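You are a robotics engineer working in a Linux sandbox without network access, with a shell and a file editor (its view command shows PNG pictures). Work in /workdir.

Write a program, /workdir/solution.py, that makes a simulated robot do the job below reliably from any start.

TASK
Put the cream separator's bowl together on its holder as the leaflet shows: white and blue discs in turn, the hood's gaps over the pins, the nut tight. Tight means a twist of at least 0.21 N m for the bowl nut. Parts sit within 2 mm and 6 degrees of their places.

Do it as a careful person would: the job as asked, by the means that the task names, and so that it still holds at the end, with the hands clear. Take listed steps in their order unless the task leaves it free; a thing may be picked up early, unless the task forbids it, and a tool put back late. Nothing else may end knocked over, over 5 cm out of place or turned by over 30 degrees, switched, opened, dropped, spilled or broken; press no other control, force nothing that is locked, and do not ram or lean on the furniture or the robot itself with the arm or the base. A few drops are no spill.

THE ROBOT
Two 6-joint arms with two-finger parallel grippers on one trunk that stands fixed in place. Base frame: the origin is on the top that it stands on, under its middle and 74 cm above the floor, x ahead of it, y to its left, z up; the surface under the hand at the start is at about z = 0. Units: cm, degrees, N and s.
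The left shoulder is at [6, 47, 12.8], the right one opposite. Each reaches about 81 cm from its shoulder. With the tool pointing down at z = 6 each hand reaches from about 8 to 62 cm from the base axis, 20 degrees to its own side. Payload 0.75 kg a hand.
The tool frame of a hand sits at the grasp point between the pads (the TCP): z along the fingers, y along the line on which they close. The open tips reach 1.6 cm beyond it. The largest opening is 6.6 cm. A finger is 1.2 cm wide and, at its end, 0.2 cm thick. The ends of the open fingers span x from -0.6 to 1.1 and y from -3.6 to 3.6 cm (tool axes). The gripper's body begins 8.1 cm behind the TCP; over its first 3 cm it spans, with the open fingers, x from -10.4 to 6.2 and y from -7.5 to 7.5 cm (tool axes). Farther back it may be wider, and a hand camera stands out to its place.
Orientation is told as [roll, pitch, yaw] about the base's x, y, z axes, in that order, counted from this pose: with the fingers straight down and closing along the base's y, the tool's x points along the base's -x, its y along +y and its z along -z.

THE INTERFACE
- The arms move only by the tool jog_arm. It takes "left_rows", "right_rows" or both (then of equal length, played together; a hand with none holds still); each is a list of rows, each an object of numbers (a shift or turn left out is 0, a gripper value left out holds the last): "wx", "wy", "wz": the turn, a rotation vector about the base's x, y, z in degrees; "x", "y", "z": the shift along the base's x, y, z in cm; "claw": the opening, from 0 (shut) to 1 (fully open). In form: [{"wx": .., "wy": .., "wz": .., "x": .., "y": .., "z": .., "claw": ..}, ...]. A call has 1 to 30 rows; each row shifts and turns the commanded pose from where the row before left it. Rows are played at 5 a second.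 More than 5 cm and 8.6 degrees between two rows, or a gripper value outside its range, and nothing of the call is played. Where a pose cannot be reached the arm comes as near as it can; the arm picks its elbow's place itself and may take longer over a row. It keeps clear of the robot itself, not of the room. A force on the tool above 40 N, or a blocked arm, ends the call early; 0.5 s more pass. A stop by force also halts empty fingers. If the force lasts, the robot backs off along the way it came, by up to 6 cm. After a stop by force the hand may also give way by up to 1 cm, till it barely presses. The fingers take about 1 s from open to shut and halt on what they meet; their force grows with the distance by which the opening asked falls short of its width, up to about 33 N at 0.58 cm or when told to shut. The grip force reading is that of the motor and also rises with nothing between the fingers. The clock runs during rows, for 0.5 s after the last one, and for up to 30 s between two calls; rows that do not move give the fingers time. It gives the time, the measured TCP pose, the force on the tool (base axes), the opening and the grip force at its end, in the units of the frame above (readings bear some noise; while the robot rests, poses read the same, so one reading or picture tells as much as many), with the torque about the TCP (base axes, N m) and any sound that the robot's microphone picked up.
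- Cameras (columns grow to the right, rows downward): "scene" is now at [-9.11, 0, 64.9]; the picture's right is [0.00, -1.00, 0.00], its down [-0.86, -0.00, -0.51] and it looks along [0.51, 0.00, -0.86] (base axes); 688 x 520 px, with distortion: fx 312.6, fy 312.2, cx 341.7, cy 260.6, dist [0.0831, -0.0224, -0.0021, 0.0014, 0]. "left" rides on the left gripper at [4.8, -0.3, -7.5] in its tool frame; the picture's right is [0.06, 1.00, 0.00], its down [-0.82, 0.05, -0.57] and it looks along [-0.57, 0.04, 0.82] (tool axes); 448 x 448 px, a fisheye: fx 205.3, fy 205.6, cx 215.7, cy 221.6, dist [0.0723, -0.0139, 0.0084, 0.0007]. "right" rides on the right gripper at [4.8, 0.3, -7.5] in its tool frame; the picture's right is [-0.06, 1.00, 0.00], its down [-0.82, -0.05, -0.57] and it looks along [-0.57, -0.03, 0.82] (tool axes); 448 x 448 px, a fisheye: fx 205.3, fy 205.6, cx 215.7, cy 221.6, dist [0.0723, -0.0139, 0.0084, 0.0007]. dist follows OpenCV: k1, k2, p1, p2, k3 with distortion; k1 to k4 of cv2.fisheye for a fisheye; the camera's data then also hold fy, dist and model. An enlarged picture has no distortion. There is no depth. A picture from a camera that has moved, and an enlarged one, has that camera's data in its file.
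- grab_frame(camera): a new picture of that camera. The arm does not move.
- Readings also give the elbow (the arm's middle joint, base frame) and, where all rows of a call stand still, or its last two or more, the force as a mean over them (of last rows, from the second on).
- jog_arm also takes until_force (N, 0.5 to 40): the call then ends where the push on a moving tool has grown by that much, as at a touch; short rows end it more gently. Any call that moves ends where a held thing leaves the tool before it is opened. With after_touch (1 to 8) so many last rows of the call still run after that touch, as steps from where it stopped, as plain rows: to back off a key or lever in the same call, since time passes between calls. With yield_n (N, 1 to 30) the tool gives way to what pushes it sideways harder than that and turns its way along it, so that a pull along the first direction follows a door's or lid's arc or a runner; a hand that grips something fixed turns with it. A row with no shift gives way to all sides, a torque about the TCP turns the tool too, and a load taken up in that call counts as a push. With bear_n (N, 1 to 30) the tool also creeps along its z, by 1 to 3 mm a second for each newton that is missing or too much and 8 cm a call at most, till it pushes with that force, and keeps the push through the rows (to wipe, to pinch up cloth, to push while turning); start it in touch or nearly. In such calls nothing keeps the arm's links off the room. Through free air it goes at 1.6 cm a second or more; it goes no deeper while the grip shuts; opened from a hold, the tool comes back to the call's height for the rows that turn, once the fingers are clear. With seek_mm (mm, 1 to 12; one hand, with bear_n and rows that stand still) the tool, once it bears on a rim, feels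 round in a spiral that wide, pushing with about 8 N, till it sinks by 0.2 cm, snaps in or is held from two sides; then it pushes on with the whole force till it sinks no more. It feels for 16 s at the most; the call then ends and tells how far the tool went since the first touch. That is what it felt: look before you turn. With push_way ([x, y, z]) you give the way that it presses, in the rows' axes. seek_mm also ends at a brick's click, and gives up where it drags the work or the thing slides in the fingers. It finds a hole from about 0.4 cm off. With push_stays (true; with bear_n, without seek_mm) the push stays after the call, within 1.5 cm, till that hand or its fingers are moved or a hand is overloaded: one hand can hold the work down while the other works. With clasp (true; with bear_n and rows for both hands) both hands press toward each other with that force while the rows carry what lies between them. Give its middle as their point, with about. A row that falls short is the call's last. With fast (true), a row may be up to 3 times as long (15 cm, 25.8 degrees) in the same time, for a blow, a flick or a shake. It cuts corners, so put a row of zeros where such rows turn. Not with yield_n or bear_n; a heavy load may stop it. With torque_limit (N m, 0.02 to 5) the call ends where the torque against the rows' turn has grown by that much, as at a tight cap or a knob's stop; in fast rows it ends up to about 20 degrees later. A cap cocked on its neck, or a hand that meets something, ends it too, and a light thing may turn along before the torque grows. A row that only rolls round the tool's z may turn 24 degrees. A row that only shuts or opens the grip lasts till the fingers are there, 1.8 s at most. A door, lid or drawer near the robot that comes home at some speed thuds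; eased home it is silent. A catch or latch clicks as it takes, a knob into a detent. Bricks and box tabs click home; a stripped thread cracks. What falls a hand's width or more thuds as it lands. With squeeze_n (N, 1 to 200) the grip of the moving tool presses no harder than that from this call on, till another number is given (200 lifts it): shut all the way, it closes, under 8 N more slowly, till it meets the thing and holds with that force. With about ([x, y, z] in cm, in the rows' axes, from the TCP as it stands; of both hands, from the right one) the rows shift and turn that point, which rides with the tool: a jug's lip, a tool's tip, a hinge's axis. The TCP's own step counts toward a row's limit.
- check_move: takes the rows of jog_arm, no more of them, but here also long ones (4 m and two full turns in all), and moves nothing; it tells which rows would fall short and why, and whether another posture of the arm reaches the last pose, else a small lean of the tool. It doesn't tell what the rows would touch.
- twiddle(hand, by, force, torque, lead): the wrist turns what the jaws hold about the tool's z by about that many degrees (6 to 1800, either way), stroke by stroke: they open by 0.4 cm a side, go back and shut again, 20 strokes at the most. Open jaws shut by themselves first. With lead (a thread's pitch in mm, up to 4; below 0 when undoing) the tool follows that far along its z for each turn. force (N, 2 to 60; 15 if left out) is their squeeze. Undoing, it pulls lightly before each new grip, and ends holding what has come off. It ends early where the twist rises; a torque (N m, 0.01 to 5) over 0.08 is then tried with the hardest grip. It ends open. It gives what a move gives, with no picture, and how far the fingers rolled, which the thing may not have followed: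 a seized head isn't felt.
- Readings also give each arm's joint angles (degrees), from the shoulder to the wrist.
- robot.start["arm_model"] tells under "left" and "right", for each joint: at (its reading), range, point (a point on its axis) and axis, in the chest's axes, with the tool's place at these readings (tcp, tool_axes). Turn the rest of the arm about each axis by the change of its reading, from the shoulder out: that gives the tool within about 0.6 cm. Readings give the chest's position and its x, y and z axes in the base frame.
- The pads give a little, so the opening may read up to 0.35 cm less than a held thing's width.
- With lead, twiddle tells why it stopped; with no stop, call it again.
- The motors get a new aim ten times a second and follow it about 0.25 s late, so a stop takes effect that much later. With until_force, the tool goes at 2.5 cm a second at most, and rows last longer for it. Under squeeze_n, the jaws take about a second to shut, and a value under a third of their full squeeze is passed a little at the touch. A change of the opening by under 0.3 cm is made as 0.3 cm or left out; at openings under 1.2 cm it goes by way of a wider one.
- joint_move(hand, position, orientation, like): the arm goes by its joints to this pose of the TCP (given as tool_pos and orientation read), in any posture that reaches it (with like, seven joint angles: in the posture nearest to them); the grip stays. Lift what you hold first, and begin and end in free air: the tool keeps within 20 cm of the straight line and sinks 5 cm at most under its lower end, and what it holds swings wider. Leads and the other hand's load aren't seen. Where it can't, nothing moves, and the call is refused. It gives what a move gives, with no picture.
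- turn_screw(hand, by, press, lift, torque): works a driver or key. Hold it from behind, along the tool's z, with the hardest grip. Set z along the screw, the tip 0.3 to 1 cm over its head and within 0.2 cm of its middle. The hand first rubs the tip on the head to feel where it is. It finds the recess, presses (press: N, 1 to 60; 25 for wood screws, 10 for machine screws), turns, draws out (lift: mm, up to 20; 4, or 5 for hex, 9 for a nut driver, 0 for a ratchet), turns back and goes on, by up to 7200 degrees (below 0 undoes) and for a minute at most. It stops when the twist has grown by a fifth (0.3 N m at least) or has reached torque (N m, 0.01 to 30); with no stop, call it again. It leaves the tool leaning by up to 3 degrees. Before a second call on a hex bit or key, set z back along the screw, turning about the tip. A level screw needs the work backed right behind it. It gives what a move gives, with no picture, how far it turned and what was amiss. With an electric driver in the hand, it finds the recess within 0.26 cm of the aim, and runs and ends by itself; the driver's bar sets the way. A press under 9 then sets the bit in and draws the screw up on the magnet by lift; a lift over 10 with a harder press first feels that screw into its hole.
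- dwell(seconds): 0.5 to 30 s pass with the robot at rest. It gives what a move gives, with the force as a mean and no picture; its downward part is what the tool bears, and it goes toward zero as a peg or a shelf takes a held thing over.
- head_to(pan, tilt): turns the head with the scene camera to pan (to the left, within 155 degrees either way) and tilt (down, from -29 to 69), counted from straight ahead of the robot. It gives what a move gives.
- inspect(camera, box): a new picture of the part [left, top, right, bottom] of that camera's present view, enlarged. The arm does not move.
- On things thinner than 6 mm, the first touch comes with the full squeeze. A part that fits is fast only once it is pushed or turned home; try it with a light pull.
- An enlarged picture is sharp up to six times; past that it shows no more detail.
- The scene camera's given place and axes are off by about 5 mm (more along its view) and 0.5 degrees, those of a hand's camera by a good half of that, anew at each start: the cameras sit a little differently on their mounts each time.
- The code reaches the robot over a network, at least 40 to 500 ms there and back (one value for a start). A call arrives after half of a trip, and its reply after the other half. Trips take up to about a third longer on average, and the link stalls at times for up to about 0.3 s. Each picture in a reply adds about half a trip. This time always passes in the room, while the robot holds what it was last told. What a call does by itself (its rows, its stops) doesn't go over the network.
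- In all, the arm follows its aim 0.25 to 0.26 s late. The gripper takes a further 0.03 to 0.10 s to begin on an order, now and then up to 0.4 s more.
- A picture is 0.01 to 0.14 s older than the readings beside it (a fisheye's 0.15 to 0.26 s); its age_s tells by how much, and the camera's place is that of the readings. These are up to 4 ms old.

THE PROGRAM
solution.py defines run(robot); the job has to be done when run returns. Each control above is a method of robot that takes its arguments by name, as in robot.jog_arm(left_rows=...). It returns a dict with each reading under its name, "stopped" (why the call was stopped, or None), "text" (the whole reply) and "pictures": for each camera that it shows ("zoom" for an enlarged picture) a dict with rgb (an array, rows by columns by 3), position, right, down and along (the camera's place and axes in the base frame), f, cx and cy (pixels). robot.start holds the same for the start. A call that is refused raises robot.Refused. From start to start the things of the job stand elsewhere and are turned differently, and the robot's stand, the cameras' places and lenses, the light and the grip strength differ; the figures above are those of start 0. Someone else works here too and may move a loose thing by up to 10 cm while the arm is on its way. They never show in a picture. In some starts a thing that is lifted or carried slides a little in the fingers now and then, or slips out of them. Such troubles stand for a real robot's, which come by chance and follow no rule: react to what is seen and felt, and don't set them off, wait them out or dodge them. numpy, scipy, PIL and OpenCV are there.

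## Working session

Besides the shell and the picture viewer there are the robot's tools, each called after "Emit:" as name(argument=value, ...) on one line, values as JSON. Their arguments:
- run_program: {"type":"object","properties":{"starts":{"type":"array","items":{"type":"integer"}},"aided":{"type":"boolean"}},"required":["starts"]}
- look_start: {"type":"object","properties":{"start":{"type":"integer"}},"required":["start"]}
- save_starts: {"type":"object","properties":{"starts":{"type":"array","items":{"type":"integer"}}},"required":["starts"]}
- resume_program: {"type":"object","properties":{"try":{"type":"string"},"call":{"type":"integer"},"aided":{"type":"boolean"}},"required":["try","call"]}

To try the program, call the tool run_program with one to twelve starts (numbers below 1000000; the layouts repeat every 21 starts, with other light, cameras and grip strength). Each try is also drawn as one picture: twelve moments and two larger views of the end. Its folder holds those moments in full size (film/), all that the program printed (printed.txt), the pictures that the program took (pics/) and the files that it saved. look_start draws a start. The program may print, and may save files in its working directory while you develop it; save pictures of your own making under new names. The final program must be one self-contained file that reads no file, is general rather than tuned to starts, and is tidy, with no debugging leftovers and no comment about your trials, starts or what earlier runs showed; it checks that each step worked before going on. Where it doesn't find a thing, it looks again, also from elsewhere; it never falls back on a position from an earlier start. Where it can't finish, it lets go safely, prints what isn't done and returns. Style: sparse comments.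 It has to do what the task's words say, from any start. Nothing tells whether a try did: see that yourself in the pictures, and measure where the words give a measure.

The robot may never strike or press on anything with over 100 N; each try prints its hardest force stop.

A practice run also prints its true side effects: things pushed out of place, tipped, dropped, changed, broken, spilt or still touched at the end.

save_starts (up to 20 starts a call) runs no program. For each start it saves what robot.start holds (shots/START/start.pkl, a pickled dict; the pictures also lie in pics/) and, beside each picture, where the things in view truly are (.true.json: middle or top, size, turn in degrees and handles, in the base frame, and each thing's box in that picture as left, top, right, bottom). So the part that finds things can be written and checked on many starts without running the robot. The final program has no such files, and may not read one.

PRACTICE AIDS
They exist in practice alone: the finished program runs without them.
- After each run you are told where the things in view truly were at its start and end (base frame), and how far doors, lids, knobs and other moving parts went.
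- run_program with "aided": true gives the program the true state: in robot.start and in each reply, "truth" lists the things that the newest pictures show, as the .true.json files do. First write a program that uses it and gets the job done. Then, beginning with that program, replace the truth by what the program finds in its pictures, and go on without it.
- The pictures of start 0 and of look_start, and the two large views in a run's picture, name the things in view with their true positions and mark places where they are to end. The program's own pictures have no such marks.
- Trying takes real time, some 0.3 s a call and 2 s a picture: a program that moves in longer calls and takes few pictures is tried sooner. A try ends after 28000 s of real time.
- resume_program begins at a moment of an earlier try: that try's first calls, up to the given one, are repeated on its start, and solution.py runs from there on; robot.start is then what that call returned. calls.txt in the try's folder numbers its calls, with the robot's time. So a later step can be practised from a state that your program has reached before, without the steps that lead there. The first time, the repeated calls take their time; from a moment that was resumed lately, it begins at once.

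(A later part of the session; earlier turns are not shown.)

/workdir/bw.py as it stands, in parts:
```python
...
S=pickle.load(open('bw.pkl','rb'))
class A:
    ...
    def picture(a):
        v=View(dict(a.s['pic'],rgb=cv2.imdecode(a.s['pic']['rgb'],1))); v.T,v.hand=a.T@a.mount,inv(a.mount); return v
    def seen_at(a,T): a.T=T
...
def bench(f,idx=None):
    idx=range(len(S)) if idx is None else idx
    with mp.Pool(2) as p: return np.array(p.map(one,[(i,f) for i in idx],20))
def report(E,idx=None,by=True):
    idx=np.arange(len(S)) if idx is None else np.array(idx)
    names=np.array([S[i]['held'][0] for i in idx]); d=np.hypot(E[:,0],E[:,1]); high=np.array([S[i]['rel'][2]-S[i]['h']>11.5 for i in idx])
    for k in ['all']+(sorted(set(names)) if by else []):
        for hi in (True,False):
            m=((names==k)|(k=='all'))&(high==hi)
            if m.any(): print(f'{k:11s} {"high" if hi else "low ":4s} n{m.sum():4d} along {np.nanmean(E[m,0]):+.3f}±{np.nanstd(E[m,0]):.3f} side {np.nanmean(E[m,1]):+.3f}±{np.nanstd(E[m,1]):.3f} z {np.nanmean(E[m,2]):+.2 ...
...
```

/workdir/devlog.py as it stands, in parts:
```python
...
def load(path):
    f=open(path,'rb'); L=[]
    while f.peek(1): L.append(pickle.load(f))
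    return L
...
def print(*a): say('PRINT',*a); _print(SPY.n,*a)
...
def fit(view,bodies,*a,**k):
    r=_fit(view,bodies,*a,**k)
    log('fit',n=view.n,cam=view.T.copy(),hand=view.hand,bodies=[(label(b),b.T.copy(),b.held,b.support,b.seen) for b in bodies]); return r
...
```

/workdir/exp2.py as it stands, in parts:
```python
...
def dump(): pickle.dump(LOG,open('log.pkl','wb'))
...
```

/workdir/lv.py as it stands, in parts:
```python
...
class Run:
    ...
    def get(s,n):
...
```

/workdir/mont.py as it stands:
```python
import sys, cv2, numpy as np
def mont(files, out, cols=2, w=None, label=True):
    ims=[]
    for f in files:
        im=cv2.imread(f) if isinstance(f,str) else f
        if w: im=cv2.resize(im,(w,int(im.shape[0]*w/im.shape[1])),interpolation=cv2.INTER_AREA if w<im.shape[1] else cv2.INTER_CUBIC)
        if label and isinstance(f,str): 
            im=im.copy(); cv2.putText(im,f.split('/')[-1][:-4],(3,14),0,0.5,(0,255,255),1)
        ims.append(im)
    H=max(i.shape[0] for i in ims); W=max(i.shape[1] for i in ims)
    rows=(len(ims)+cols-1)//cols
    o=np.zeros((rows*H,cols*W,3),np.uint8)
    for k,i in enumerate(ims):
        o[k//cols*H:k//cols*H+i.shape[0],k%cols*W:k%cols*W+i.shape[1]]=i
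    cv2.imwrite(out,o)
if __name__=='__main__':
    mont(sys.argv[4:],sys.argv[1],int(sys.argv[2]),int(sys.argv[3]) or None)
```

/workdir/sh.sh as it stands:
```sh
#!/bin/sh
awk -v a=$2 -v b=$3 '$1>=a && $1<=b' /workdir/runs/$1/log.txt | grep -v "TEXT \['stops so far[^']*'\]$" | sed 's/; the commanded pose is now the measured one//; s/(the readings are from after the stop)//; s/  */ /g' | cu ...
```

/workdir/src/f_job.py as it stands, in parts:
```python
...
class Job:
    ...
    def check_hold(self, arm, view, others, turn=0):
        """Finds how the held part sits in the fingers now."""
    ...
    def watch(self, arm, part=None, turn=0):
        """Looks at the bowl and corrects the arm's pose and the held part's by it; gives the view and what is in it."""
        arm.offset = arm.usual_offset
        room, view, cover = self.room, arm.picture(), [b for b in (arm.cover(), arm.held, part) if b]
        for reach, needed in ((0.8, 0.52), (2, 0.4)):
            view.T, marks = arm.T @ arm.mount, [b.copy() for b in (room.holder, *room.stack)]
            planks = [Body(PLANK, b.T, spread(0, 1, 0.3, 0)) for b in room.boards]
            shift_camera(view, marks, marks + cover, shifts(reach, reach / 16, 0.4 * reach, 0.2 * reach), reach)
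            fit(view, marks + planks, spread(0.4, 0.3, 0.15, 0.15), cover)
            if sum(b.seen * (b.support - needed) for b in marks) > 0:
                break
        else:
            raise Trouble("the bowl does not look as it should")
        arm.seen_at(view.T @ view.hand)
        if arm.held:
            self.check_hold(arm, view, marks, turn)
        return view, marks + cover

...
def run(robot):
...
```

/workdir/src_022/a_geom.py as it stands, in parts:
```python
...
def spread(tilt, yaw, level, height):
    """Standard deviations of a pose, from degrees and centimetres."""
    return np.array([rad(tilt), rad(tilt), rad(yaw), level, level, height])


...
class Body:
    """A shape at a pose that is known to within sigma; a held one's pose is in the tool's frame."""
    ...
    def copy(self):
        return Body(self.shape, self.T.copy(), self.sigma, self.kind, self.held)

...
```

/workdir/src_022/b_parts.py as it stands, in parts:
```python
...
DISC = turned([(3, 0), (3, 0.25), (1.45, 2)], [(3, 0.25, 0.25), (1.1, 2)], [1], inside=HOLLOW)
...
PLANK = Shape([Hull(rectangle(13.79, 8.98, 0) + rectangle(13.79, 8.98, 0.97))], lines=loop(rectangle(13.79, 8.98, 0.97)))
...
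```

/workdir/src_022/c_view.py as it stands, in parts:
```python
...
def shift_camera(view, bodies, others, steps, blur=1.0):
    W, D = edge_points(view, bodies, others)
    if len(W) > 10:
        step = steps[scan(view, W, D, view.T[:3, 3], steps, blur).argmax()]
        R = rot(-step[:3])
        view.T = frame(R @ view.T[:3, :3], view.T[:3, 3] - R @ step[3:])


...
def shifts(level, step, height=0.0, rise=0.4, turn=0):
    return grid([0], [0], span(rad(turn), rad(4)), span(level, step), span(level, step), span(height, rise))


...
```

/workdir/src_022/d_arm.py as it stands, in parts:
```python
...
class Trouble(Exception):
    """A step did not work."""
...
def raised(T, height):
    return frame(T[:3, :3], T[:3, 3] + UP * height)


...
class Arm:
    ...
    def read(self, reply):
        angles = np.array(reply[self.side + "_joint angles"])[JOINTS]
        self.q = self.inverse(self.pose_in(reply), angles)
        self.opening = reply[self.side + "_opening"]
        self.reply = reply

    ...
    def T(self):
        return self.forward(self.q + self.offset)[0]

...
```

```bash
cd /workdir; ./sh.sh 024_start79 138 500 190 | grep -E "MISS|lowered|seated|eased|pressed|PRINT|held .*disc" | cut -c1-175 | head -110
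```

```text
140 309s watch#140 seen 523 sup 0.73 jump 0.6 [-0.11 0.09 -0.07] | held white disc s0.57 L0.57 [21.47 -9.3 13.38] y38 t0.9 true [21.7, -10.0, 14.3] err [-0.25 0.7 0.08] y-58 t
142 312s watch#142 seen 527 sup 0.75 jump 0.6 [-0.1 0.06 -0.08] | held white disc s0.68 L0.68 [21.5 -9.3 12.5] y38 t0.1 true [21.7, -10.0, 13.5] err [-0.2 0.71 0. ] y-58 t1
144 315s watch#144 seen 462 sup 0.67 jump 0.4 [ 0.04 -0. -0.1 ] | held white disc s0.72 L0.72 [21.6 -9.63 7.88] y38 t0.9 true [21.8, -10.3, 8.9] err [-0.19 0.68 -0.02] y-58 t1
144 315s lowered to 7.90 (0, 0, 0): 7.88 [1.0, 0.0, 4.0]
145 315s watch#145 seen 453 sup 0.64 jump 0.4 [ 0.03 -0.02 -0.11] | held white disc s0.73 L0.73 [21.58 -9.65 7.86] y38 t1.2 true [21.8, -10.3, 8.9] err [-0.2 0.66 -0.04] y-58 
150 322s watch#150 seen 492 sup 0.68 jump 0.4 [ 0.05 -0.02 -0.11] | held white disc s0.73 L0.73 [21.54 -9.42 8. ] y38 t0.5 true [21.7, -10.1, 9.0] err [-0.17 0.67 -0. ] y-58 t
152 324s watch#152 seen 482 sup 0.68 jump 0.4 [ 0.05 -0.01 -0.1 ] | held white disc s0.73 L0.73 [21.47 -9.35 7.9 ] y38 t0.3 true [21.6, -10.0, 8.9] err [-0.12 0.65 -0. ] y-58 
152 324s MISS [-0.42 -0.1 0. ]
154 327s watch#154 seen 455 sup 0.72 jump 0.2 [ 0.2 -0.04 -0.15] | held white disc s0.75 L0.75 [21.35 -9.53 6.45] y38 t0.6 true [21.4, -10.2, 7.5] err [-0.06 0.66 -0.05] y-58 
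154 327s lowered to 6.30 (0, 0, 0): 6.45 [2.2, 1.6, 2.2]
156 331s watch#156 seen 431 sup 0.63 jump 0.7 [ 0.22 -0.09 -0.19] | held white disc s0.88 L0.88 [21.39 -9.45 4.15] y38 t0.7 true [21.5, -10.1, 5.2] err [-0.11 0.64 -0.05] y-58
156 331s lowered to 4.20 (0, 0, 0): 4.15 [-1.2, -0.3, 3.3]
160 337s seated True white disc s0.97 L0.97 [21.39 -9.54 3.93] y38 t1.2 true [21.6, -10.1, 4.6] err [-0.22 0.58 0.33] y-58 t0 sup 0.958904109589041
174 361s watch#174 seen 450 sup 0.71 jump 0.4 [-0.03 0.12 -0.21] | held blue disc s0.78 L0.78 [21.31 -9.24 13.25] y28 t1.9 true [21.5, -10.1, 14.4] err [-0.2 0.83 -0.15] y-58 
177 364s watch#177 seen 429 sup 0.70 jump 0.5 [-0.02 0.12 -0.21] | held blue disc s0.78 L0.78 [21.28 -9.47 12.27] y28 t0.3 true [21.5, -10.3, 13.4] err [-0.21 0.83 -0.13] y-58
179 368s watch#179 seen 440 sup 0.69 jump 0.2 [ 0.09 0.03 -0.18] | held blue disc s0.82 L0.82 [21.68 -9.43 8.05] y28 t0.8 true [21.8, -10.2, 9.2] err [-0.11 0.78 -0.15] y-58 t
179 368s lowered to 7.90 (0, 0, 0): 8.05 [-0.1, 0.2, 2.2]
180 368s watch#180 seen 442 sup 0.68 jump 0.2 [ 0.1 0.03 -0.2 ] | held blue disc s0.82 L0.82 [21.68 -9.44 8.05] y28 t0.9 true [21.8, -10.2, 9.2] err [-0.11 0.77 -0.15] y-58 t1
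183 372s watch#183 seen 447 sup 0.70 jump 0.5 [ 0.07 -0.02 -0.15] | held blue disc s0.79 L0.79 [21.41 -9.41 7.85] y28 t0.1 true [21.5, -10.2, 8.9] err [-0.09 0.78 -0.05] y-58 
183 372s MISS [-0.3 0.33 0. ]
185 375s watch#185 seen 481 sup 0.69 jump 0.4 [ 0.14 -0.07 -0.18] | held blue disc s0.80 L0.80 [21.38 -9.18 6.36] y28 t0.7 true [21.4, -9.9, 7.5] err [-0.03 0.72 -0.14] y-59 t
185 375s lowered to 6.30 (0, 0, 0): 6.36 [2.0, -0.1, 3.1]
187 379s watch#187 seen 442 sup 0.65 jump 0.3 [ 0.2 -0.07 -0.16] | held blue disc s0.82 L0.82 [21.42 -9.51 4.47] y28 t1.6 true [21.4, -10.2, 5.6] err [ 0.03 0.71 -0.13] y-59 t
187 379s lowered to 4.54 (0, 0, 0): 4.47 [-1.3, -1.7, 2.1]
191 384s seated True blue disc s0.86 L0.86 [21.33 -9.59 4.12] y28 t1.8 true [21.4, -10.1, 4.9] err [-0.07 0.54 0.22] y-58 t0 sup 0.9090909090909091
205 407s watch#205 seen 447 sup 0.73 jump 0.3 [ 0.07 0.09 -0.13] | held white disc s0.58 L0.58 [21.54 -9.3 13.33] y8 t1.1 true [21.6, -10.0, 14.3] err [-0.08 0.71 0.03] y-84 t
207 409s watch#207 seen 434 sup 0.72 jump 0.3 [ 0.04 0.14 -0.17] | held white disc s0.60 L0.60 [21.34 -9.21 12.38] y8 t0.5 true [21.4, -10.0, 13.4] err [-0.05 0.78 -0.02] y-84
209 412s watch#209 seen 433 sup 0.67 jump 0.3 [ 0.17 -0.03 -0.14] | held white disc s0.75 L0.75 [21.48 -9.65 7.87] y8 t1.5 true [21.5, -10.3, 8.9] err [ 0. 0.66 -0.03] y-84 t1
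209 412s lowered to 7.90 (0, 0, 0): 7.87 [-0.2, 1.5, 3.5]
210 412s watch#210 seen 444 sup 0.70 jump 0.3 [ 0.17 -0.01 -0.15] | held white disc s0.74 L0.74 [21.48 -9.62 7.86] y8 t1.4 true [21.5, -10.3, 8.9] err [ 0.01 0.69 -0.04] y-84 
213 416s watch#213 seen 433 sup 0.69 jump 0.1 [ 0.14 0.01 -0.18] | held white disc s0.74 L0.74 [21.43 -9.45 7.86] y8 t0.4 true [21.5, -10.2, 8.9] err [-0.07 0.76 -0.04] y-84 t
213 416s MISS [ 0.51 -0.04 0. ]
215 420s watch#215 seen 464 sup 0.68 jump 0.2 [ 0.15 -0.04 -0.09] | held white disc s0.72 L0.72 [21.64 -9.33 6.34] y8 t1.8 true [21.7, -10.1, 7.3] err [-0.09 0.74 0.04] y-84 t
215 420s lowered to 6.30 (0, 0, 0): 6.34 [-1.1, 0.9, 2.6]
217 423s watch#217 seen 432 sup 0.62 jump 0.2 [ 0.21 -0.09 -0.13] | held white disc s0.82 L0.82 [21.32 -9.48 4.69] y8 t2.0 true [21.4, -10.1, 5.8] err [-0.05 0.64 -0.11] y-84 
217 423s lowered to 4.88 (0, 0, 0): 4.69 [-1.4, -1.6, 1.9]
221 428s seated True white disc s0.92 L0.92 [21.29 -9.52 4.6 ] y8 t0.8 true [21.4, -10.1, 5.3] err [-0.1 0.59 0.3 ] y-84 t0 sup 0.8205128205128205
246 459s watch#246 seen 385 sup 0.75 jump 0.5 [-0.06 0.12 -0.21] | held blue disc s0.79 L0.79 [21.19 -9.38 13.34] y48 t0.4 true [21.3, -10.2, 14.7] err [-0.11 0.82 -0.36] y-45
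249 463s watch#249 seen 388 sup 0.74 jump 0.5 [-0.05 0.14 -0.21] | held blue disc s0.77 L0.77 [21.31 -9.38 12.36] y48 t1.8 true [21.5, -10.2, 13.7] err [-0.16 0.81 -0.34] y-44
251 466s watch#251 seen 406 sup 0.70 jump 0.2 [ 0.09 0.03 -0.16] | held blue disc s0.82 L0.82 [21.68 -9.52 8.2 ] y47 t3.3 true [21.7, -10.2, 9.3] err [-0.07 0.67 -0.1 ] y-45 t
251 466s lowered to 7.90 (0, 0, 0): 8.2 [1.2, -0.2, 3.0]
252 466s watch#252 seen 401 sup 0.69 jump 0.1 [ 0.09 0.04 -0.18] | held blue disc s0.82 L0.82 [21.68 -9.53 8.19] y47 t3.2 true [21.7, -10.2, 9.2] err [-0.08 0.67 -0.01] y-45 t
255 470s watch#255 seen 399 sup 0.68 jump 0.3 [ 0.14 0.09 -0.09] | held blue disc s0.83 L0.83 [21.48 -9.26 8.04] y48 t1.0 true [21.5, -10.0, 9.1] err [-0.03 0.73 -0.06] y-45 t
257 472s watch#257 seen 393 sup 0.67 jump 0.5 [ 0.09 0.04 -0.07] | held blue disc s0.83 L0.83 [21.39 -9.42 7.9 ] y48 t0.5 true [21.5, -10.1, 8.9] err [-0.11 0.68 0. ] y-45 t1
257 472s MISS [-0.2 -0.38 0. ]
259 476s watch#259 seen 398 sup 0.65 jump 0.2 [ 0.11 0.08 -0.1 ] | held blue disc s0.80 L0.80 [21.35 -9.65 6.4 ] y48 t2.2 true [21.4, -10.4, 7.4] err [-0.03 0.79 -0. ] y-45 t1
259 476s lowered to 6.30 (0, 0, 0): 6.4 [0.9, 1.2, 2.2]
261 478s watch#261 seen 417 sup 0.63 jump 0.1 [ 0.16 -0.02 -0.09] | held blue disc s0.81 L0.81 [21.42 -9.52 5.22] y48 t0.9 true [21.5, -10.2, 6.3] err [-0.07 0.69 -0.08] y-45 
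261 478s lowered to 5.22 (0, 0, 0): 5.22 [0.3, 1.1, 2.3]
265 484s seated True blue disc s0.81 L0.81 [21.47 -9.44 4.63] y48 t0.3 true [21.5, -10.2, 5.6] err [-0.03 0.76 0.03] y-45 t0 sup 0.7123287671232876
278 507s watch#278 seen 391 sup 0.72 jump 0.3 [-0.05 0.1 -0.05] | held white disc s0.59 L0.59 [21.16 -9.24 13.4 ] y28 t0.4 true [21.4, -10.0, 14.3] err [-0.23 0.75 0.1 ] y-64 
280 509s watch#280 seen 397 sup 0.77 jump 0.5 [-0.03 0.1 -0.18] | held white disc s0.61 L0.61 [21.47 -9.39 12.29] y29 t1.0 true [21.6, -10.1, 13.3] err [-0.15 0.71 -0.01] y-63
282 513s watch#282 seen 427 sup 0.70 jump 0.2 [ 0.16 0.08 -0.12] | held white disc s0.73 L0.73 [21.48 -9.42 7.92] y28 t1.6 true [21.6, -10.1, 8.9] err [-0.1 0.7 0.02] y-64 t1
282 513s lowered to 7.90 (0, 0, 0): 7.92 [-0.6, 1.4, 3.6]
283 513s watch#283 seen 429 sup 0.71 jump 0.1 [ 0.15 0.06 -0.15] | held white disc s0.73 L0.73 [21.49 -9.44 7.9 ] y28 t1.4 true [21.6, -10.1, 8.9] err [-0.1 0.68 0. ] y-64 t1
287 518s watch#287 seen 441 sup 0.70 jump 0.2 [ 0.11 0.01 -0.15] | held white disc s0.75 L0.75 [21.45 -9.45 7.88] y28 t0.2 true [21.5, -10.1, 8.9] err [-0.05 0.64 -0.02] y-64 
287 518s MISS [-0.16 -0.34 0. ]
289 521s watch#289 seen 469 sup 0.69 jump 0.2 [ 0.15 -0.02 -0.11] | held white disc s0.75 L0.75 [21.38 -9.54 6.21] y28 t1.6 true [21.4, -10.2, 7.3] err [-0.05 0.64 -0.09] y-64
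289 521s lowered to 6.30 (0, 0, 0): 6.21 [2.1, 0.7, 3.0]
291 524s watch#291 seen 478 sup 0.59 jump 0.5 [ 0.22 -0.06 -0.15] | held white disc s0.77 L0.77 [21.32 -9.37 5.38] y28 t1.2 true [21.4, -10.0, 6.5] err [-0.06 0.63 -0.12] y-64
291 524s lowered to 5.56 (0, 0, 0): 5.38 [-2.2, -6.8, -0.9]
295 530s seated True white disc s0.82 L0.82 [21.32 -9.4 5.12] y28 t0.5 true [21.4, -10.0, 6.0] err [-0.07 0.6 0.12] y-64 t0 sup 0.7692307692307693
311 556s watch#311 seen 395 sup 0.76 jump 0.5 [ 0.12 0.05 -0.28] | held blue disc s0.79 L0.79 [21.71 -9.35 13.19] y8 t1.3 true [21.7, -10.1, 14.4] err [-0.02 0.75 -0.21] y-89 
313 559s watch#313 seen 390 sup 0.71 jump 0.5 [ 0.17 0.03 -0.27] | held blue disc s0.79 L0.79 [21.49 -9.39 12.44] y8 t0.4 true [21.5, -10.1, 13.7] err [-0. 0.72 -0.26] y-88 t0
315 562s watch#315 seen 460 sup 0.71 jump 0.6 [ 0.23 -0.06 -0.13] | held blue disc s0.79 L0.79 [21.54 -9.49 8.08] y8 t1.2 true [21.5, -10.2, 9.2] err [ 0.04 0.73 -0.12] y-88 t
315 562s lowered to 7.90 (0, 0, 0): 8.08 [0.8, 0.3, 3.3]
316 562s watch#316 seen 468 sup 0.70 jump 0.5 [ 0.22 -0.06 -0.15] | held blue disc s0.79 L0.79 [21.54 -9.5 8.06] y8 t1.4 true [21.5, -10.2, 9.1] err [ 0.04 0.73 -0.04] y-88 t1
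319 567s watch#319 seen 479 sup 0.68 jump 0.2 [ 0.23 -0. -0.17] | held blue disc s0.77 L0.77 [21.49 -9.36 7.9 ] y8 t0.3 true [21.5, -10.1, 9.0] err [-0.01 0.74 -0.1 ] y-88 t1
319 567s MISS [0.53 0.18 0. ]
321 570s watch#321 seen 503 sup 0.71 jump 0.4 [ 0.14 -0.06 -0.12] | held blue disc s0.87 L0.87 [21.66 -9.16 6.22] y8 t1.0 true [21.7, -9.9, 7.3] err [-0.05 0.73 -0.08] y-88 t1
321 570s lowered to 6.30 (0, 0, 0): 6.22 [-1.1, 0.0, 3.6]
323 573s watch#323 seen 489 sup 0.69 jump 0.3 [ 0.16 -0.04 -0.14] | held blue disc s0.86 L0.86 [21.49 -9.38 5.8 ] y8 t0.4 true [21.5, -10.1, 6.9] err [-0.02 0.72 -0.1 ] y-88 t
323 573s lowered to 5.90 (0, 0, 0): 5.8 [-1.0, 1.6, 3.0]
327 578s seated True blue disc s0.80 L0.80 [21.41 -9.47 5.27] y8 t0.7 true [21.5, -10.2, 6.3] err [-0.08 0.72 -0.03] y-88 t0 sup 0.7733333333333333
343 604s watch#343 seen 389 sup 0.76 jump 0.4 [-0. 0.02 -0.11] | held white disc s0.57 L0.57 [21.53 -9.29 13.33] y-12 t2.3 true [21.7, -10.0, 14.3] err [-0.21 0.69 0.03] y-108
345 607s watch#345 seen 374 sup 0.76 jump 0.4 [ 0.01 0.08 -0.11] | held white disc s0.65 L0.65 [21.42 -9.44 12.26] y-12 t0.5 true [21.6, -10.1, 13.3] err [-0.17 0.66 -0.04] y-
347 610s watch#347 seen 437 sup 0.74 jump 0.1 [ 0.14 0.03 -0.13] | held white disc s0.77 L0.77 [21.64 -9.47 7.9 ] y-12 t1.6 true [21.7, -10.2, 8.9] err [-0.04 0.74 -0. ] y-107
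347 610s lowered to 7.90 (0, 0, 0): 7.9 [0.5, 1.1, 3.5]
348 610s watch#348 seen 432 sup 0.70 jump 0.2 [ 0.11 0. -0.16] | held white disc s0.78 L0.78 [21.61 -9.5 7.87] y-12 t1.3 true [21.7, -10.2, 8.9] err [-0.07 0.71 -0.03] y-107 t
352 616s watch#352 seen 439 sup 0.73 jump 0.4 [ 0.13 -0.01 -0.12] | held white disc s0.79 L0.79 [21.41 -9.41 7.97] y-12 t0.7 true [21.5, -10.0, 9.0] err [-0.08 0.59 -0.03] y-1
352 616s MISS [0.59 0.03 0. ]
354 620s watch#354 seen 509 sup 0.68 jump 1.4 [ 0.01 -0.04 -0.19] | held white disc s0.79 L0.79 [21.7 -9.3 6.25] y-12 t2.0 true [21.9, -10.0, 7.3] err [-0.24 0.7 -0.05] y-107 
354 620s lowered to 6.30 (0, 0, 0): 6.25 [-3.0, -1.2, 3.0]
356 622s watch#356 seen 505 sup 0.69 jump 0.7 [ 0.1 -0.07 -0.1 ] | held white disc s0.77 L0.77 [21.51 -9.41 6.42] y-11 t0.8 true [21.7, -10.0, 7.4] err [-0.17 0.58 0.02] y-107
356 622s lowered to 6.24 (0, 0, 0): 6.42 [-4.1, -6.2, -1.2]
360 628s seated True white disc s0.83 L0.83 [21.49 -9.48 5.81] y-11 t0.3 true [21.6, -10.0, 6.6] err [-0.11 0.53 0.21] y-107 t0 sup 0.8024691358024691
379 666s watch#379 seen 366 sup 0.86 jump 0.4 [-0.03 -0.28 -0.1 ] | held blue disc s0.75 L0.75 [21.53 -9.43 12.85] y-45 t0.5 true [21.7, -10.0, 13.9] err [-0.18 0.56 -0.05] y-
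381 670s watch#381 seen 522 sup 0.71 jump 0.7 [ 0.04 -0.4 -0.21] | held blue disc s0.81 L0.81 [21.58 -9.62 7.64] y-45 t0.5 true [21.7, -10.1, 8.7] err [-0.12 0.48 -0.06] y-143
381 670s lowered to 7.90 (0, 0, 0): 7.64 [-1.0, -1.8, 2.6]
382 670s watch#382 seen 486 sup 0.72 jump 0.7 [ 0.04 -0.42 -0.22] | held blue disc s0.80 L0.80 [21.59 -9.64 7.63] y-45 t0.4 true [21.7, -10.1, 8.7] err [-0.12 0.46 -0.07] y-14
386 676s watch#386 seen 508 sup 0.73 jump 0.5 [ 0.01 -0.46 -0.08] | held blue disc s0.79 L0.79 [21.44 -9.44 8.01] y-45 t0.4 true [21.6, -9.9, 9.0] err [-0.16 0.45 0.01] y-143 
386 676s MISS [ 0.25 -0.48 0. ]
388 679s watch#388 seen 583 sup 0.69 jump 0.6 [ 0.08 -0.38 -0.25] | held blue disc s0.89 L0.89 [21.59 -9.76 6.05] y-45 t5.3 true [21.7, -10.3, 7.1] err [-0.13 0.63 -0.06] y-14
388 679s lowered to 6.58 (0, 0, 0): 6.05 [-2.8, 6.9, 1.7]
392 685s seated True blue disc s0.78 L0.78 [21.45 -9.4 6.06] y-45 t1.6 true [21.6, -10.2, 7.0] err [-0.14 0.83 0.06] y-143 t0 sup 0.7191011235955056
413 732s watch#413 seen 390 sup 0.76 jump 0.4 [-0.02 0.01 -0.19] | held white disc s0.64 L0.64 [21.46 -9.45 13.48] y-22 t1.8 true [21.7, -10.1, 14.4] err [-0.26 0.68 0.07] y-1
415 735s watch#415 seen 409 sup 0.75 jump 0.8 [-0.02 0. -0.18] | held white disc s0.59 L0.59 [21.44 -9.3 12.42] y-21 t0.6 true [21.7, -9.9, 13.4] err [-0.27 0.6 0.02] y-125 t2
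417 738s watch#417 seen 542 sup 0.67 jump 0.6 [ 0.13 -0.02 -0.15] | held white disc s0.78 L0.78 [21.71 -9.42 7.89] y-22 t0.4 true [21.9, -10.1, 8.9] err [-0.19 0.68 -0.01] y-1
417 738s lowered to 7.90 (0, 0, 0): 7.89 [-0.8, 0.9, 2.9]
418 738s watch#418 seen 533 sup 0.65 jump 0.5 [ 0.15 -0.04 -0.21] | held white disc s0.78 L0.78 [21.71 -9.43 7.82] y-21 t0.6 true [21.9, -10.1, 8.8] err [-0.18 0.66 0.02] y-12
421 743s watch#421 seen 560 sup 0.66 jump 0.6 [ 0.08 0.02 -0.19] | held white disc s0.79 L0.79 [21.42 -9.37 7.93] y-22 t0.7 true [21.6, -10.1, 9.0] err [-0.18 0.74 -0.07] y-12
421 743s MISS [0.38 0.12 0. ]
423 746s watch#423 seen 591 sup 0.53 jump 0.8 [-0.07 -0.37 0.33] | held white disc s0.77 L0.77 [21.46 -9.64 7.51] y-22 t1.1 true [21.8, -10.1, 8.0] err [-0.34 0.44 0.51] y-126
423 746s lowered to 6.92 (0, 0, 0): 7.51 [-0.5, 2.0, 3.2]
425 748s watch#425 seen 577 sup 0.62 jump 0.6 [ 0.09 -0.08 -0.2 ] | held white disc s0.80 L0.80 [21.52 -9.24 7.26] y-22 t0.7 true [21.7, -9.9, 8.3] err [-0.17 0.67 -0.04] y-12
430 755s watch#430 seen 564 sup 0.70 jump 0.9 [ 0.07 -0.03 -0.22] | held white disc s0.79 L0.79 [21.38 -9.31 7.97] y-22 t0.7 true [21.6, -10.0, 9.0] err [-0.23 0.7 -0.03] y-12
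432 757s watch#432 seen 573 sup 0.70 jump 0.8 [ 0.08 -0.04 -0.19] | held white disc s0.78 L0.78 [21.41 -9.44 8.01] y-22 t0.5 true [21.6, -10.1, 9.0] err [-0.2 0.65 0.01] y-126
434 760s watch#434 seen 603 sup 0.59 jump 0.4 [ 0.01 -0.27 0.28] | held white disc s0.77 L0.77 [21.34 -9.59 7.39] y-22 t1.0 true [21.6, -10.1, 7.9] err [-0.25 0.51 0.49] y-125
434 760s lowered to 6.92 (0, 0, 0): 7.39 [-0.2, 0.4, 3.3]
438 765s seated True white disc s0.80 L0.80 [21.43 -9.49 6.52] y-22 t0.2 true [21.6, -10.1, 7.3] err [-0.18 0.61 0.22] y-125 t0 sup 0.9148936170212766
```

```bash
cd /workdir && python3 lv.py 024_start79 3 1.5 421 423 434 && ls *.py | tr '\n' ' '; grep -l "bw.pkl" *.py
```

```text
bw.py bw1.py bw2.py bw3.py bw4.py bw5.py bw6.py bw7.py bw_collect.py dev.py devlog.py e1.py e2.py ed.py exp2.py explib.py fake.py fault2.py faults.py fing.py fing2.py hy.py kin.py kin2.py lay.py lv.py m1.py m2.py m3.py mont.py replay.py rp.py rp2.py sc.py sh.py shape.py sheet.py solution.py st1.py t1.py t10.py t11.py t12.py t13.py t14.py t15.py t16.py t17.py t18.py t18b.py t19.py t2.py t20.py t21.py t22.py t23.py t24.py t25.py t26.py t27.py t28.py t29.py t3.py t30.py t31.py t32.py t33.py t34.py t35.py t36.py t37.py t38.py t39.py t4.py t40.py t41.py t42.py t43.py t44.py t45.py t46.py t47.py t48.py t49.py t5.py t50.py t51.py t52.py t6.py t60.py t61.py t62.py t7.py t8.py t9.py tt.py vis0.py x3.py x4.py x5.py x6.py x7.py bw.py
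bw_collect.py
```

View /workdir/pics/a.png

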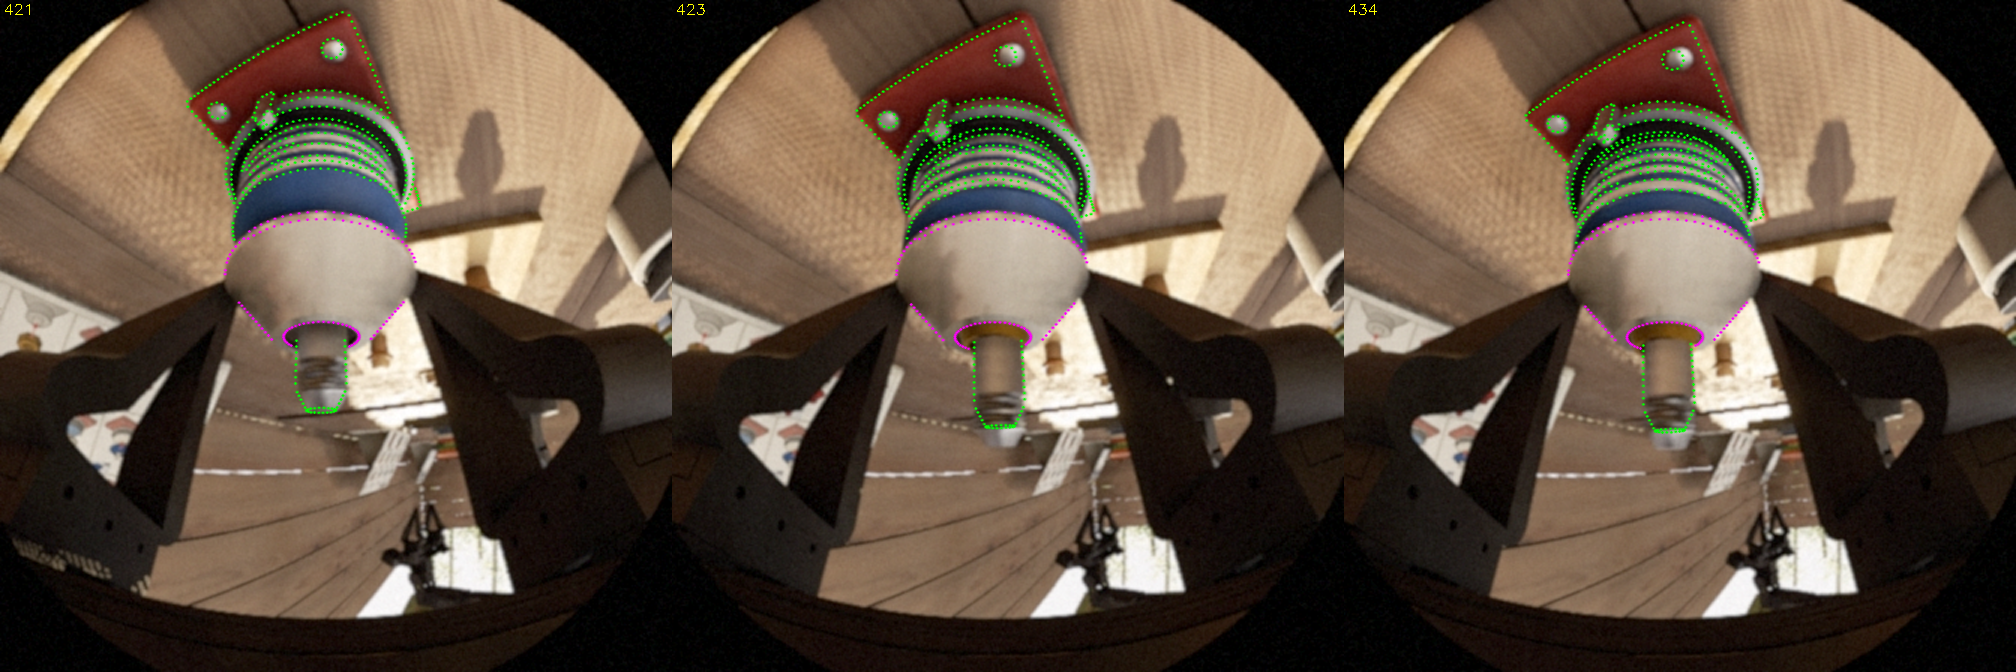

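```bash
cd /workdir && cat bw_collect.py; cat bw7.py; cat dev.py | head -30; ls -la bw.pkl
```

```text
from lv import *
import re
TN={'base':('bowl base',5.3),'cone':('distributor cone',2.85),'hood':('bowl hood',3.6),'nut':('bowl nut',.65),'ring':('sealing ring',.2),'white disc':('white disc',1),'blue disc':('blue disc',1),'top disc':('red top disc',1.7)}
S=[]
for run in sorted(glob.glob('runs/0[12][0189]_*')):
    run=run[5:]
    if run[:3] not in ('019','020','021'): continue
    try: R=Run(run); txt=open(f'runs/{run}/log.txt').read()
    except Exception as e: print(run,e); continue
    class Rb: start=unpack(R.L[0]['r'])
    arms={s:Arm(Rb,s) for s in ('left','right')}
    for s,a in arms.items():
        m=re.findall(rf'calibrated {s} \[([^\]]*)\]',txt)
        a.usual_offset=a.offset=np.array(m[-1].split(),float)
    lastheld=None; cnt=0
    holder_true=next((np.array(t['centre']) for l in R.calls.values() for t in (l['r'].get('truth') or []) if 'holder' in t['name']),None)
    for n in sorted(R.fits):
        F=R.fits[n]; names=[b[0] for b in F[0]['bodies']]
        held=[b for f in F for b in f['bodies'] if b[2]]
        if n in R.calls and R.calls[n]['name']=='grab_frame' and names[0]=='holder' and 'board' not in names and R.calls[n]['k']['camera']!='scene' and held and lastheld and lastheld[0]==held[0][0]:
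            a=arms[R.calls[n]['k']['camera']]; a.read(R.reply(n))
            H=F[0]['bodies'][0][1]
            marks=[(b[0],upright(np.r_[H[:2,3],SEATS[i]],yaw_of(b[1]))) for i,b in enumerate(F[0]['bodies'][1:])]
            tr=R.calls[n]['r']['truth']; est=F[-1]['cam']@F[-1]['hand']@held[-1][1]
            name,h=TN[held[0][0]]; c=apply(est,UP*h); ts=[t for t in tr if t['name']==name]
            base=[t for t in tr if t['name']=='bowl base']
            if ts and base and marks:
                t=min(ts,key=lambda t:norm(c-t['centre']))
                S.append(dict(run=run,n=n,pic=list(R.calls[n]['r']['pictures'].values())[0],T=a.T,mount=a.mount,opening=a.opening,H=H,marks=marks,held=lastheld,h=h,rel=np.array(t['centre'])-base[0]['centre']+(0,0,6.7),tilt=t['tilt'],old=c-H[:3,3],side=a.side)); cnt+=1
        if held: lastheld=held[-1][:2]
    print(run,cnt,holder_true,flush=True)
pickle.dump(S,open('bw.pkl','wb'))
from bw6 import *
def h4(j,a): return mk(spread(.8,.5,.2,.2),spread(0,1,.3,0),(5,4,3,2,2,1.5))(j,a)
def h5(j,a): return mk(spread(.4,.3,.15,.15),spread(0,1,.3,0),(5,4,3,2,2,1.5))(j,a)
if __name__=='__main__':
    out=pickle.load(open('bw2.pkl','rb'))
    report(out['h2'])
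    for f in (h4,h5):
        E=out[f.__name__]=bench(f); print(f.__name__); report(E,by=False); pickle.dump(out,open('bw2.pkl','wb'))
import glob,pickle,json,sys
for _f in sorted(glob.glob('/workdir/src/[a-f]_*.py')): exec(compile(open(_f).read(),_f,'exec'))
from mont import mont
np.set_printoptions(precision=2,suppress=True,linewidth=170)
def draw(v,bodies,cover=(),z=2,gamma=.8,crop=None):
    im=cv2.resize((255*(v.rgb[...,::-1]/255.)**gamma).astype(np.uint8),None,fx=z,fy=z,interpolation=cv2.INTER_CUBIC)
    al=[]
    for b in bodies:
        X,D,E=v.outline(b,[*bodies,*cover])
        if not len(X): continue
        uv=v.project(apply(v.place(b),X)); al.append(uv)
        for u in uv: cv2.circle(im,tuple(np.round(((u+.5)*z-.5)*8).astype(int)),6,(255,0,255) if b.held else (0,255,0),-1,cv2.LINE_AA,3)
    if crop is not None:
        c=(v.project(np.array(crop[0],float))*z).astype(int); h=crop[1]
        im=cv2.getRectSubPix(im,(2*h,2*h),(float(c[0]),float(c[1])))
    return im
def ori(o): return Rotation.from_euler('xyz',o,degrees=True).as_matrix()@np.diag([-1.,1,-1])
def shapefit(make,p0,obs,sig,reaches=(5,4,3,3,2,2,2),free=None):
    """obs: list of (view, fn(shape)->(bodies, index of body, camera sigma, cover))"""
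    p=np.array(p0,float)
    for reach in reaches:
        A=np.diag(1/np.array(sig)**2); B=-A@(p-p0)
        for v,bodies,idx,cam,cover in obs:
            for i in idx: bodies[i].shape=make(p)
            fit(v,bodies,cam,cover,(reach,reach))
            for i in idx:
                b=bodies[i]; T=v.place(b); eye=apply(inv(T),v.T[:3,3])
                X,D,E=v.outline(b,[*bodies,*cover])
                if len(X)<5: continue
                uv,n=v.normals(T,X,D); off,st=v.crossings(uv,n,reach)
-rw-r--r-- 1 agent agent 426706317 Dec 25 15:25 bw.pkl
```

```bash
cd /workdir && cp bw.pkl bw_old.pkl && python3 - <<'EOF'
s=open('bw_collect.py').read()
s=s.replace("glob.glob('runs/0[12][0189]_*')","glob.glob('runs/02[24]_*')").replace("    if run[:3] not in ('019','020','021'): continue\n","")
s=s.replace("enumerate(F[0]['bodies'][1:])]","enumerate(F[0]['bodies'][1:]) if b[0]!='?']; boards=[b[1] for b in F[0]['bodies'] if b[0]=='?']")
s=s.replace("marks=marks,","marks=marks,boards=boards,")
open('bw_collect2.py','w').write(s)
s=open('bw.py').read()
s=s.replace("    a=A(s);","    j.room.boards=[Body(PLANK,T.copy()) for T in s.get('boards',[])]\n    a=A(s);")
open('bw.py','w').write(s)
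EOF
export OMP_NUM_THREADS=1; python3 bw_collect2.py; cat > bw8.py <<'EOF'
from bw import *
def mk(keep,fitall,zr=0.4,zs=0.2):
    def watch(self,arm):
        room, view, cover = self.room, arm.picture(), [b for b in (arm.cover(), arm.held) if b]
        for reach, needed in ((0.8, 0.52), (2, 0.4)):
            view.T, marks = arm.T @ arm.mount, [b.copy() for b in (room.holder, *room.stack)]
            under=[b for b in marks[:-keep] if b.shape is DISC]; top=[b for b in marks if b not in under]
            planks = [Body(PLANK, b.T, spread(0, 1, 0.3, 0)) for b in room.boards]
            shift_camera(view, top, marks + cover, shifts(reach, reach / 16, zr * reach, zs * reach), reach)
            if fitall: fit(view, marks + planks, spread(0.4, 0.3, 0.15, 0.15), cover); use=marks
            else: fit(view, top + planks, spread(0.4, 0.3, 0.15, 0.15), cover+under); use=top
            if sum(b.seen * (b.support - needed) for b in use) > 0: break
        else: raise Trouble("the bowl does not look as it should")
        arm.seen_at(view.T @ view.hand)
        self.check_hold(arm, view, marks, 0)
        return view, use + cover
    return watch
def a1(j,a): return mk(1,True)(j,a)
def a2(j,a): return mk(1,False)(j,a)
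if __name__=='__main__':
    out={}
    for f in (cur,a1,a2):
        t=time.time(); E=out[f.__name__]=bench(f); print(f.__name__,time.time()-t); report(E,by=False); pickle.dump(out,open('bw8.pkl','wb'))
        dz=E[:,2]-np.nanmedian(E[:,2]); print([(S[i]['run'][2:],S[i]['n'],S[i]['held'][0][:4],round(dz[i],2)) for i in np.flatnonzero(abs(dz)>.33)])
EOF
python3 bw8.py
```

```text
022_start100 63 None
022_start73 57 None
022_start74 56 None
022_start79 59 None
022_start94 65 None
022_start95 53 None
024_start79 93 None
cur 62.15983963012695
all         high n 256 along +0.041±0.085 side +0.000±0.099 z -0.13±0.13 >.2 27 >.3 3 >.45 0 nan 0 sup 0.74 hold 0.61
all         low  n 190 along +0.000±0.113 side -0.015±0.063 z -0.04±0.23 >.2 9 >.3 2 >.45 2 nan 0 sup 0.68 hold 0.66
[('2_start100', 122, 'cone', np.float64(0.6)), ('2_start79', 174, 'blue', np.float64(-2.58)), ('2_start79', 396, 'whit', np.float64(0.59)), ('2_start94', 144, 'whit', np.float64(0.71)), ('2_start94', 174, 'blue', np.float64(-0.38)), ('2_start94', 177, 'blue', np.float64(-0.4)), ('2_start94', 223, 'blue', np.float64(-0.55)), ('2_start94', 226, 'blue', np.float64(-0.49)), ('2_start94', 229, 'blue', np.float64(-0.56)), ('2_start94', 232, 'blue', np.float64(-0.52)), ('2_start94', 234, 'blue', np.float64(-0.58)), ('2_start94', 239, 'blue', np.float64(-0.4)), ('2_start94', 241, 'blue', np.float64(-0.39)), ('2_start94', 265, 'whit', np.float64(-0.37)), ('2_start94', 268, 'whit', np.float64(-0.42)), ('4_start79', 423, 'whit', np.float64(0.56)), ('4_start79', 434, 'whit', np.float64(0.57))]
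a1 61.51379179954529
all         high n 256 along +0.041±0.085 side +0.000±0.099 z -0.13±0.13 >.2 27 >.3 3 >.45 0 nan 0 sup 0.74 hold 0.61
all         low  n 190 along -0.000±0.115 side -0.014±0.062 z -0.04±0.23 >.2 10 >.3 2 >.45 2 nan 0 sup 0.68 hold 0.65
[('2_start100', 122, 'cone', np.float64(0.6)), ('2_start79', 174, 'blue', np.float64(-2.58)), ('2_start79', 396, 'whit', np.float64(0.59)), ('2_start79', 403, 'whit', np.float64(0.55)), ('2_start94', 144, 'whit', np.float64(0.71)), ('2_start94', 174, 'blue', np.float64(-0.38)), ('2_start94', 177, 'blue', np.float64(-0.4)), ('2_start94', 223, 'blue', np.float64(-0.55)), ('2_start94', 226, 'blue', np.float64(-0.49)), ('2_start94', 229, 'blue', np.float64(-0.56)), ('2_start94', 232, 'blue', np.float64(-0.52)), ('2_start94', 234, 'blue', np.float64(-0.58)), ('2_start94', 239, 'blue', np.float64(-0.4)), ('2_start94', 241, 'blue', np.float64(-0.39)), ('2_start94', 265, 'whit', np.float64(-0.37)), ('2_start94', 268, 'whit', np.float64(-0.42)), ('4_start79', 423, 'whit', np.float64(0.56))]
a2 54.99305534362793
all         high n 256 along +0.039±0.085 side +0.000±0.098 z -0.13±0.13 >.2 28 >.3 3 >.45 0 nan 0 sup 0.74 hold 0.61
all         low  n 190 along -0.000±0.115 side -0.014±0.063 z -0.04±0.23 >.2 10 >.3 2 >.45 2 nan 0 sup 0.68 hold 0.66
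[('2_start100', 122, 'cone', np.float64(0.6)), ('2_start79', 174, 'blue', np.float64(-2.58)), ('2_start79', 396, 'whit', np.float64(0.59)), ('2_start79', 403, 'whit', np.float64(0.58)), ('2_start94', 144, 'whit', np.float64(0.71)), ('2_start94', 174, 'blue', np.float64(-0.38)), ('2_start94', 177, 'blue', np.float64(-0.4)), ('2_start94', 223, 'blue', np.float64(-0.55)), ('2_start94', 226, 'blue', np.float64(-0.49)), ('2_start94', 229, 'blue', np.float64(-0.57)), ('2_start94', 232, 'blue', np.float64(-0.54)), ('2_start94', 234, 'blue', np.float64(-0.59)), ('2_start94', 239, 'blue', np.float64(-0.4)), ('2_start94', 241, 'blue', np.float64(-0.39)), ('2_start94', 265, 'whit', np.float64(-0.38)), ('2_start94', 268, 'whit', np.float64(-0.42)), ('4_start79', 423, 'whit', np.float64(0.58))]
```

```bash
cd /workdir && cat > bw9.py <<'EOF'
from bw import *
def mk(levels):
    def watch(self,arm):
        room, view, cover = self.room, arm.picture(), [b for b in (arm.cover(), arm.held) if b]
        best=None
        for reach, dz in levels:
            view.T, marks = raised(arm.T @ arm.mount,dz or 0), [b.copy() for b in (room.holder, *room.stack)]
            planks = [Body(PLANK, b.T, spread(0, 1, 0.3, 0)) for b in room.boards]
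            shift_camera(view, marks, marks + cover, shifts(reach, reach / 16, 0.4 * reach*(dz is None), 0.2 * reach), reach)
            fit(view, marks + planks, spread(0.4, 0.3, 0.15, 0.15), cover)
            sup=sum(b.seen*b.support for b in marks)/sum(b.seen for b in marks)
            if best is None or sup>best[0]: best=sup,view.T,marks
        _,view.T,marks=best
        arm.seen_at(view.T @ view.hand)
        self.check_hold(arm, view, marks, 0)
        return view, marks + cover
    return watch
def b1(j,a): return mk([(.8,0)])(j,a)
def b2(j,a): return mk([(.8,-.25),(.8,.25)])(j,a)
if __name__=='__main__':
    out=pickle.load(open('bw8.pkl','rb'))
    for f in (b1,b2):
        t=time.time(); E=out[f.__name__]=bench(f); print(f.__name__,time.time()-t); report(E,by=False); pickle.dump(out,open('bw8.pkl','wb'))
        dz=E[:,2]-np.nanmedian(E[:,2]); print([(S[i]['run'][2:],S[i]['n'],S[i]['held'][0][:4],round(float(dz[i]),2),round(float(E[i,3]),2)) for i in np.flatnonzero(abs(dz)>.33)])
EOF
export OMP_NUM_THREADS=1; python3 bw9.py; ./sh.sh 022_start94 136 152 190;  ./sh.sh 022_start100 116 128 190
```

```text
b1 48.59471344947815
all         high n 256 along +0.033±0.102 side -0.000±0.100 z -0.14±0.15 >.2 34 >.3 7 >.45 0 nan 0 sup 0.73 hold 0.60
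all         low  n 190 along -0.011±0.147 side -0.015±0.067 z -0.05±0.21 >.2 10 >.3 5 >.45 5 nan 0 sup 0.67 hold 0.64
[('2_start100', 115, 'cone', -0.4, 0.39), ('2_start100', 120, 'cone', -0.33, 0.4), ('2_start100', 124, 'cone', -0.35, 0.36), ('2_start100', 129, 'cone', -0.39, 0.4), ('2_start100', 131, 'cone', -0.47, 0.38), ('2_start79', 174, 'blue', -2.47, 0.52), ('2_start94', 144, 'whit', 0.7, 0.68), ('2_start94', 174, 'blue', -0.44, 0.66), ('2_start94', 177, 'blue', -0.44, 0.64), ('2_start94', 223, 'blue', -0.57, 0.7), ('2_start94', 226, 'blue', -0.51, 0.69), ('2_start94', 229, 'blue', -0.6, 0.67), ('2_start94', 232, 'blue', -0.54, 0.68), ('2_start94', 234, 'blue', -0.6, 0.7), ('2_start94', 239, 'blue', -0.42, 0.76), ('2_start94', 241, 'blue', -0.42, 0.73), ('2_start94', 265, 'whit', -0.39, 0.77), ('2_start94', 268, 'whit', -0.44, 0.78)]
b2 77.97055196762085
all         high n 256 along +0.032±0.103 side +0.001±0.100 z -0.15±0.14 >.2 34 >.3 6 >.45 1 nan 0 sup 0.74 hold 0.62
all         low  n 190 along -0.009±0.139 side -0.009±0.070 z -0.04±0.22 >.2 10 >.3 5 >.45 5 nan 0 sup 0.68 hold 0.65
[('2_start100', 370, 'blue', -0.39, 0.42), ('2_start73', 116, 'cone', -0.39, 0.7), ('2_start79', 174, 'blue', -2.56, 0.58), ('2_start94', 139, 'whit', -0.35, 0.67), ('2_start94', 144, 'whit', 0.7, 0.69), ('2_start94', 174, 'blue', -0.62, 0.66), ('2_start94', 177, 'blue', -0.41, 0.63), ('2_start94', 223, 'blue', -0.59, 0.71), ('2_start94', 226, 'blue', -0.5, 0.69), ('2_start94', 229, 'blue', -0.62, 0.68), ('2_start94', 232, 'blue', -0.53, 0.68), ('2_start94', 234, 'blue', -0.63, 0.7), ('2_start94', 239, 'blue', -0.44, 0.77), ('2_start94', 241, 'blue', -0.44, 0.74), ('2_start94', 265, 'whit', -0.38, 0.77), ('2_start94', 268, 'whit', -0.46, 0.78), ('2_start94', 354, 'blue', -0.34, 0.64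), ('2_start95', 384, 'hood', -0.39, 0.71)]
137 285s picked 5.82 ('white disc s0.83 L0.80 [28.8 17.18 5.94] y0 t0.4 true [28.4, 16.8, 7.2] err [ 0.4 0.38 -0.26] y-84 t1', array([0.45, 0.01, 1.33]))
139 290s watch#139 seen 518 sup 0.72 jump 0.3 [-0.03 0.15 0.23] | held white disc s0.65 L0.70 [27.28 5.52 13.43] y-12 t7.1 true [26.7, 5.1, 14.8] err [ 0.61 0.3 -0.38] y-97 t1
142 294s watch#142 seen 550 sup 0.72 jump 0.2 [-0.03 0.12 0.18] | held white disc s0.48 L0.66 [27.22 5.45 12.36] y-13 t1.2 true [26.6, 5.2, 13.7] err [ 0.64 0.24 -0.34] y-97 t8
144 298s watch#144 seen 543 sup 0.69 jump 0.4 [0.16 0.07 0.18] | held white disc s0.42 L0.52 [27.21 5.96 5.17] y-13 t18.7 true [26.7, 5.1, 5.5] err [0.36 1.15 0.62] y-97 t8
144 298s lowered to 4.20 (0, 0, 0): 5.17 [1.4, -1.8, 3.1]
146 302s watch#146 seen 424 sup 0.79 jump 0.3 [-0.13 0.21 0.17] | held white disc s0.41 L0.51 [27.18 4.86 11.42] y-13 t4.9 true [26.7, 4.4, 12.7] err [ 0.51 0.38 -0.28] y-97 t11
148 304s watch#148 seen 478 sup 0.74 jump 0.4 [-0.09 0.16 0.17] | held white disc s0.66 L0.78 [27.34 5.38 12.53] y-12 t0.5 true [26.8, 4.9, 13.7] err [ 0.54 0.49 -0.17] y-97 t6
120 215s watch#120 seen 351 sup 0.88 jump 0.5 [ 0.39 -1. 0.49] | held cone s0.92 L0.84 [21.03 -9.57 12.52] y-46 t0.2 true [21.4, -10.0, 15.5] err [-0.37 0.42 -0.13] y-129 t0
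122 218s watch#122 seen 427 sup 0.52 jump 0.6 [ 0.5 -1.56 0.67] | held cone s0.83 L0.84 [21.08 -9.76 4.08] y-45 t1.9 true [21.6, -10.4, 6.5] err [-0.48 0.56 0.42] y-127 t3
122 218s lowered to 3.50 (0, 0, 0): 4.08 [-0.4, 1.5, 4.8]
124 221s watch#124 seen 369 sup 0.81 jump 0.2 [ 0.38 -1.22 0.59] | held cone s0.90 L0.81 [21.17 -9.54 12.17] y-45 t2.1 true [21.6, -10.1, 15.1] err [-0.43 0.45 -0.08] y-127 t2
```

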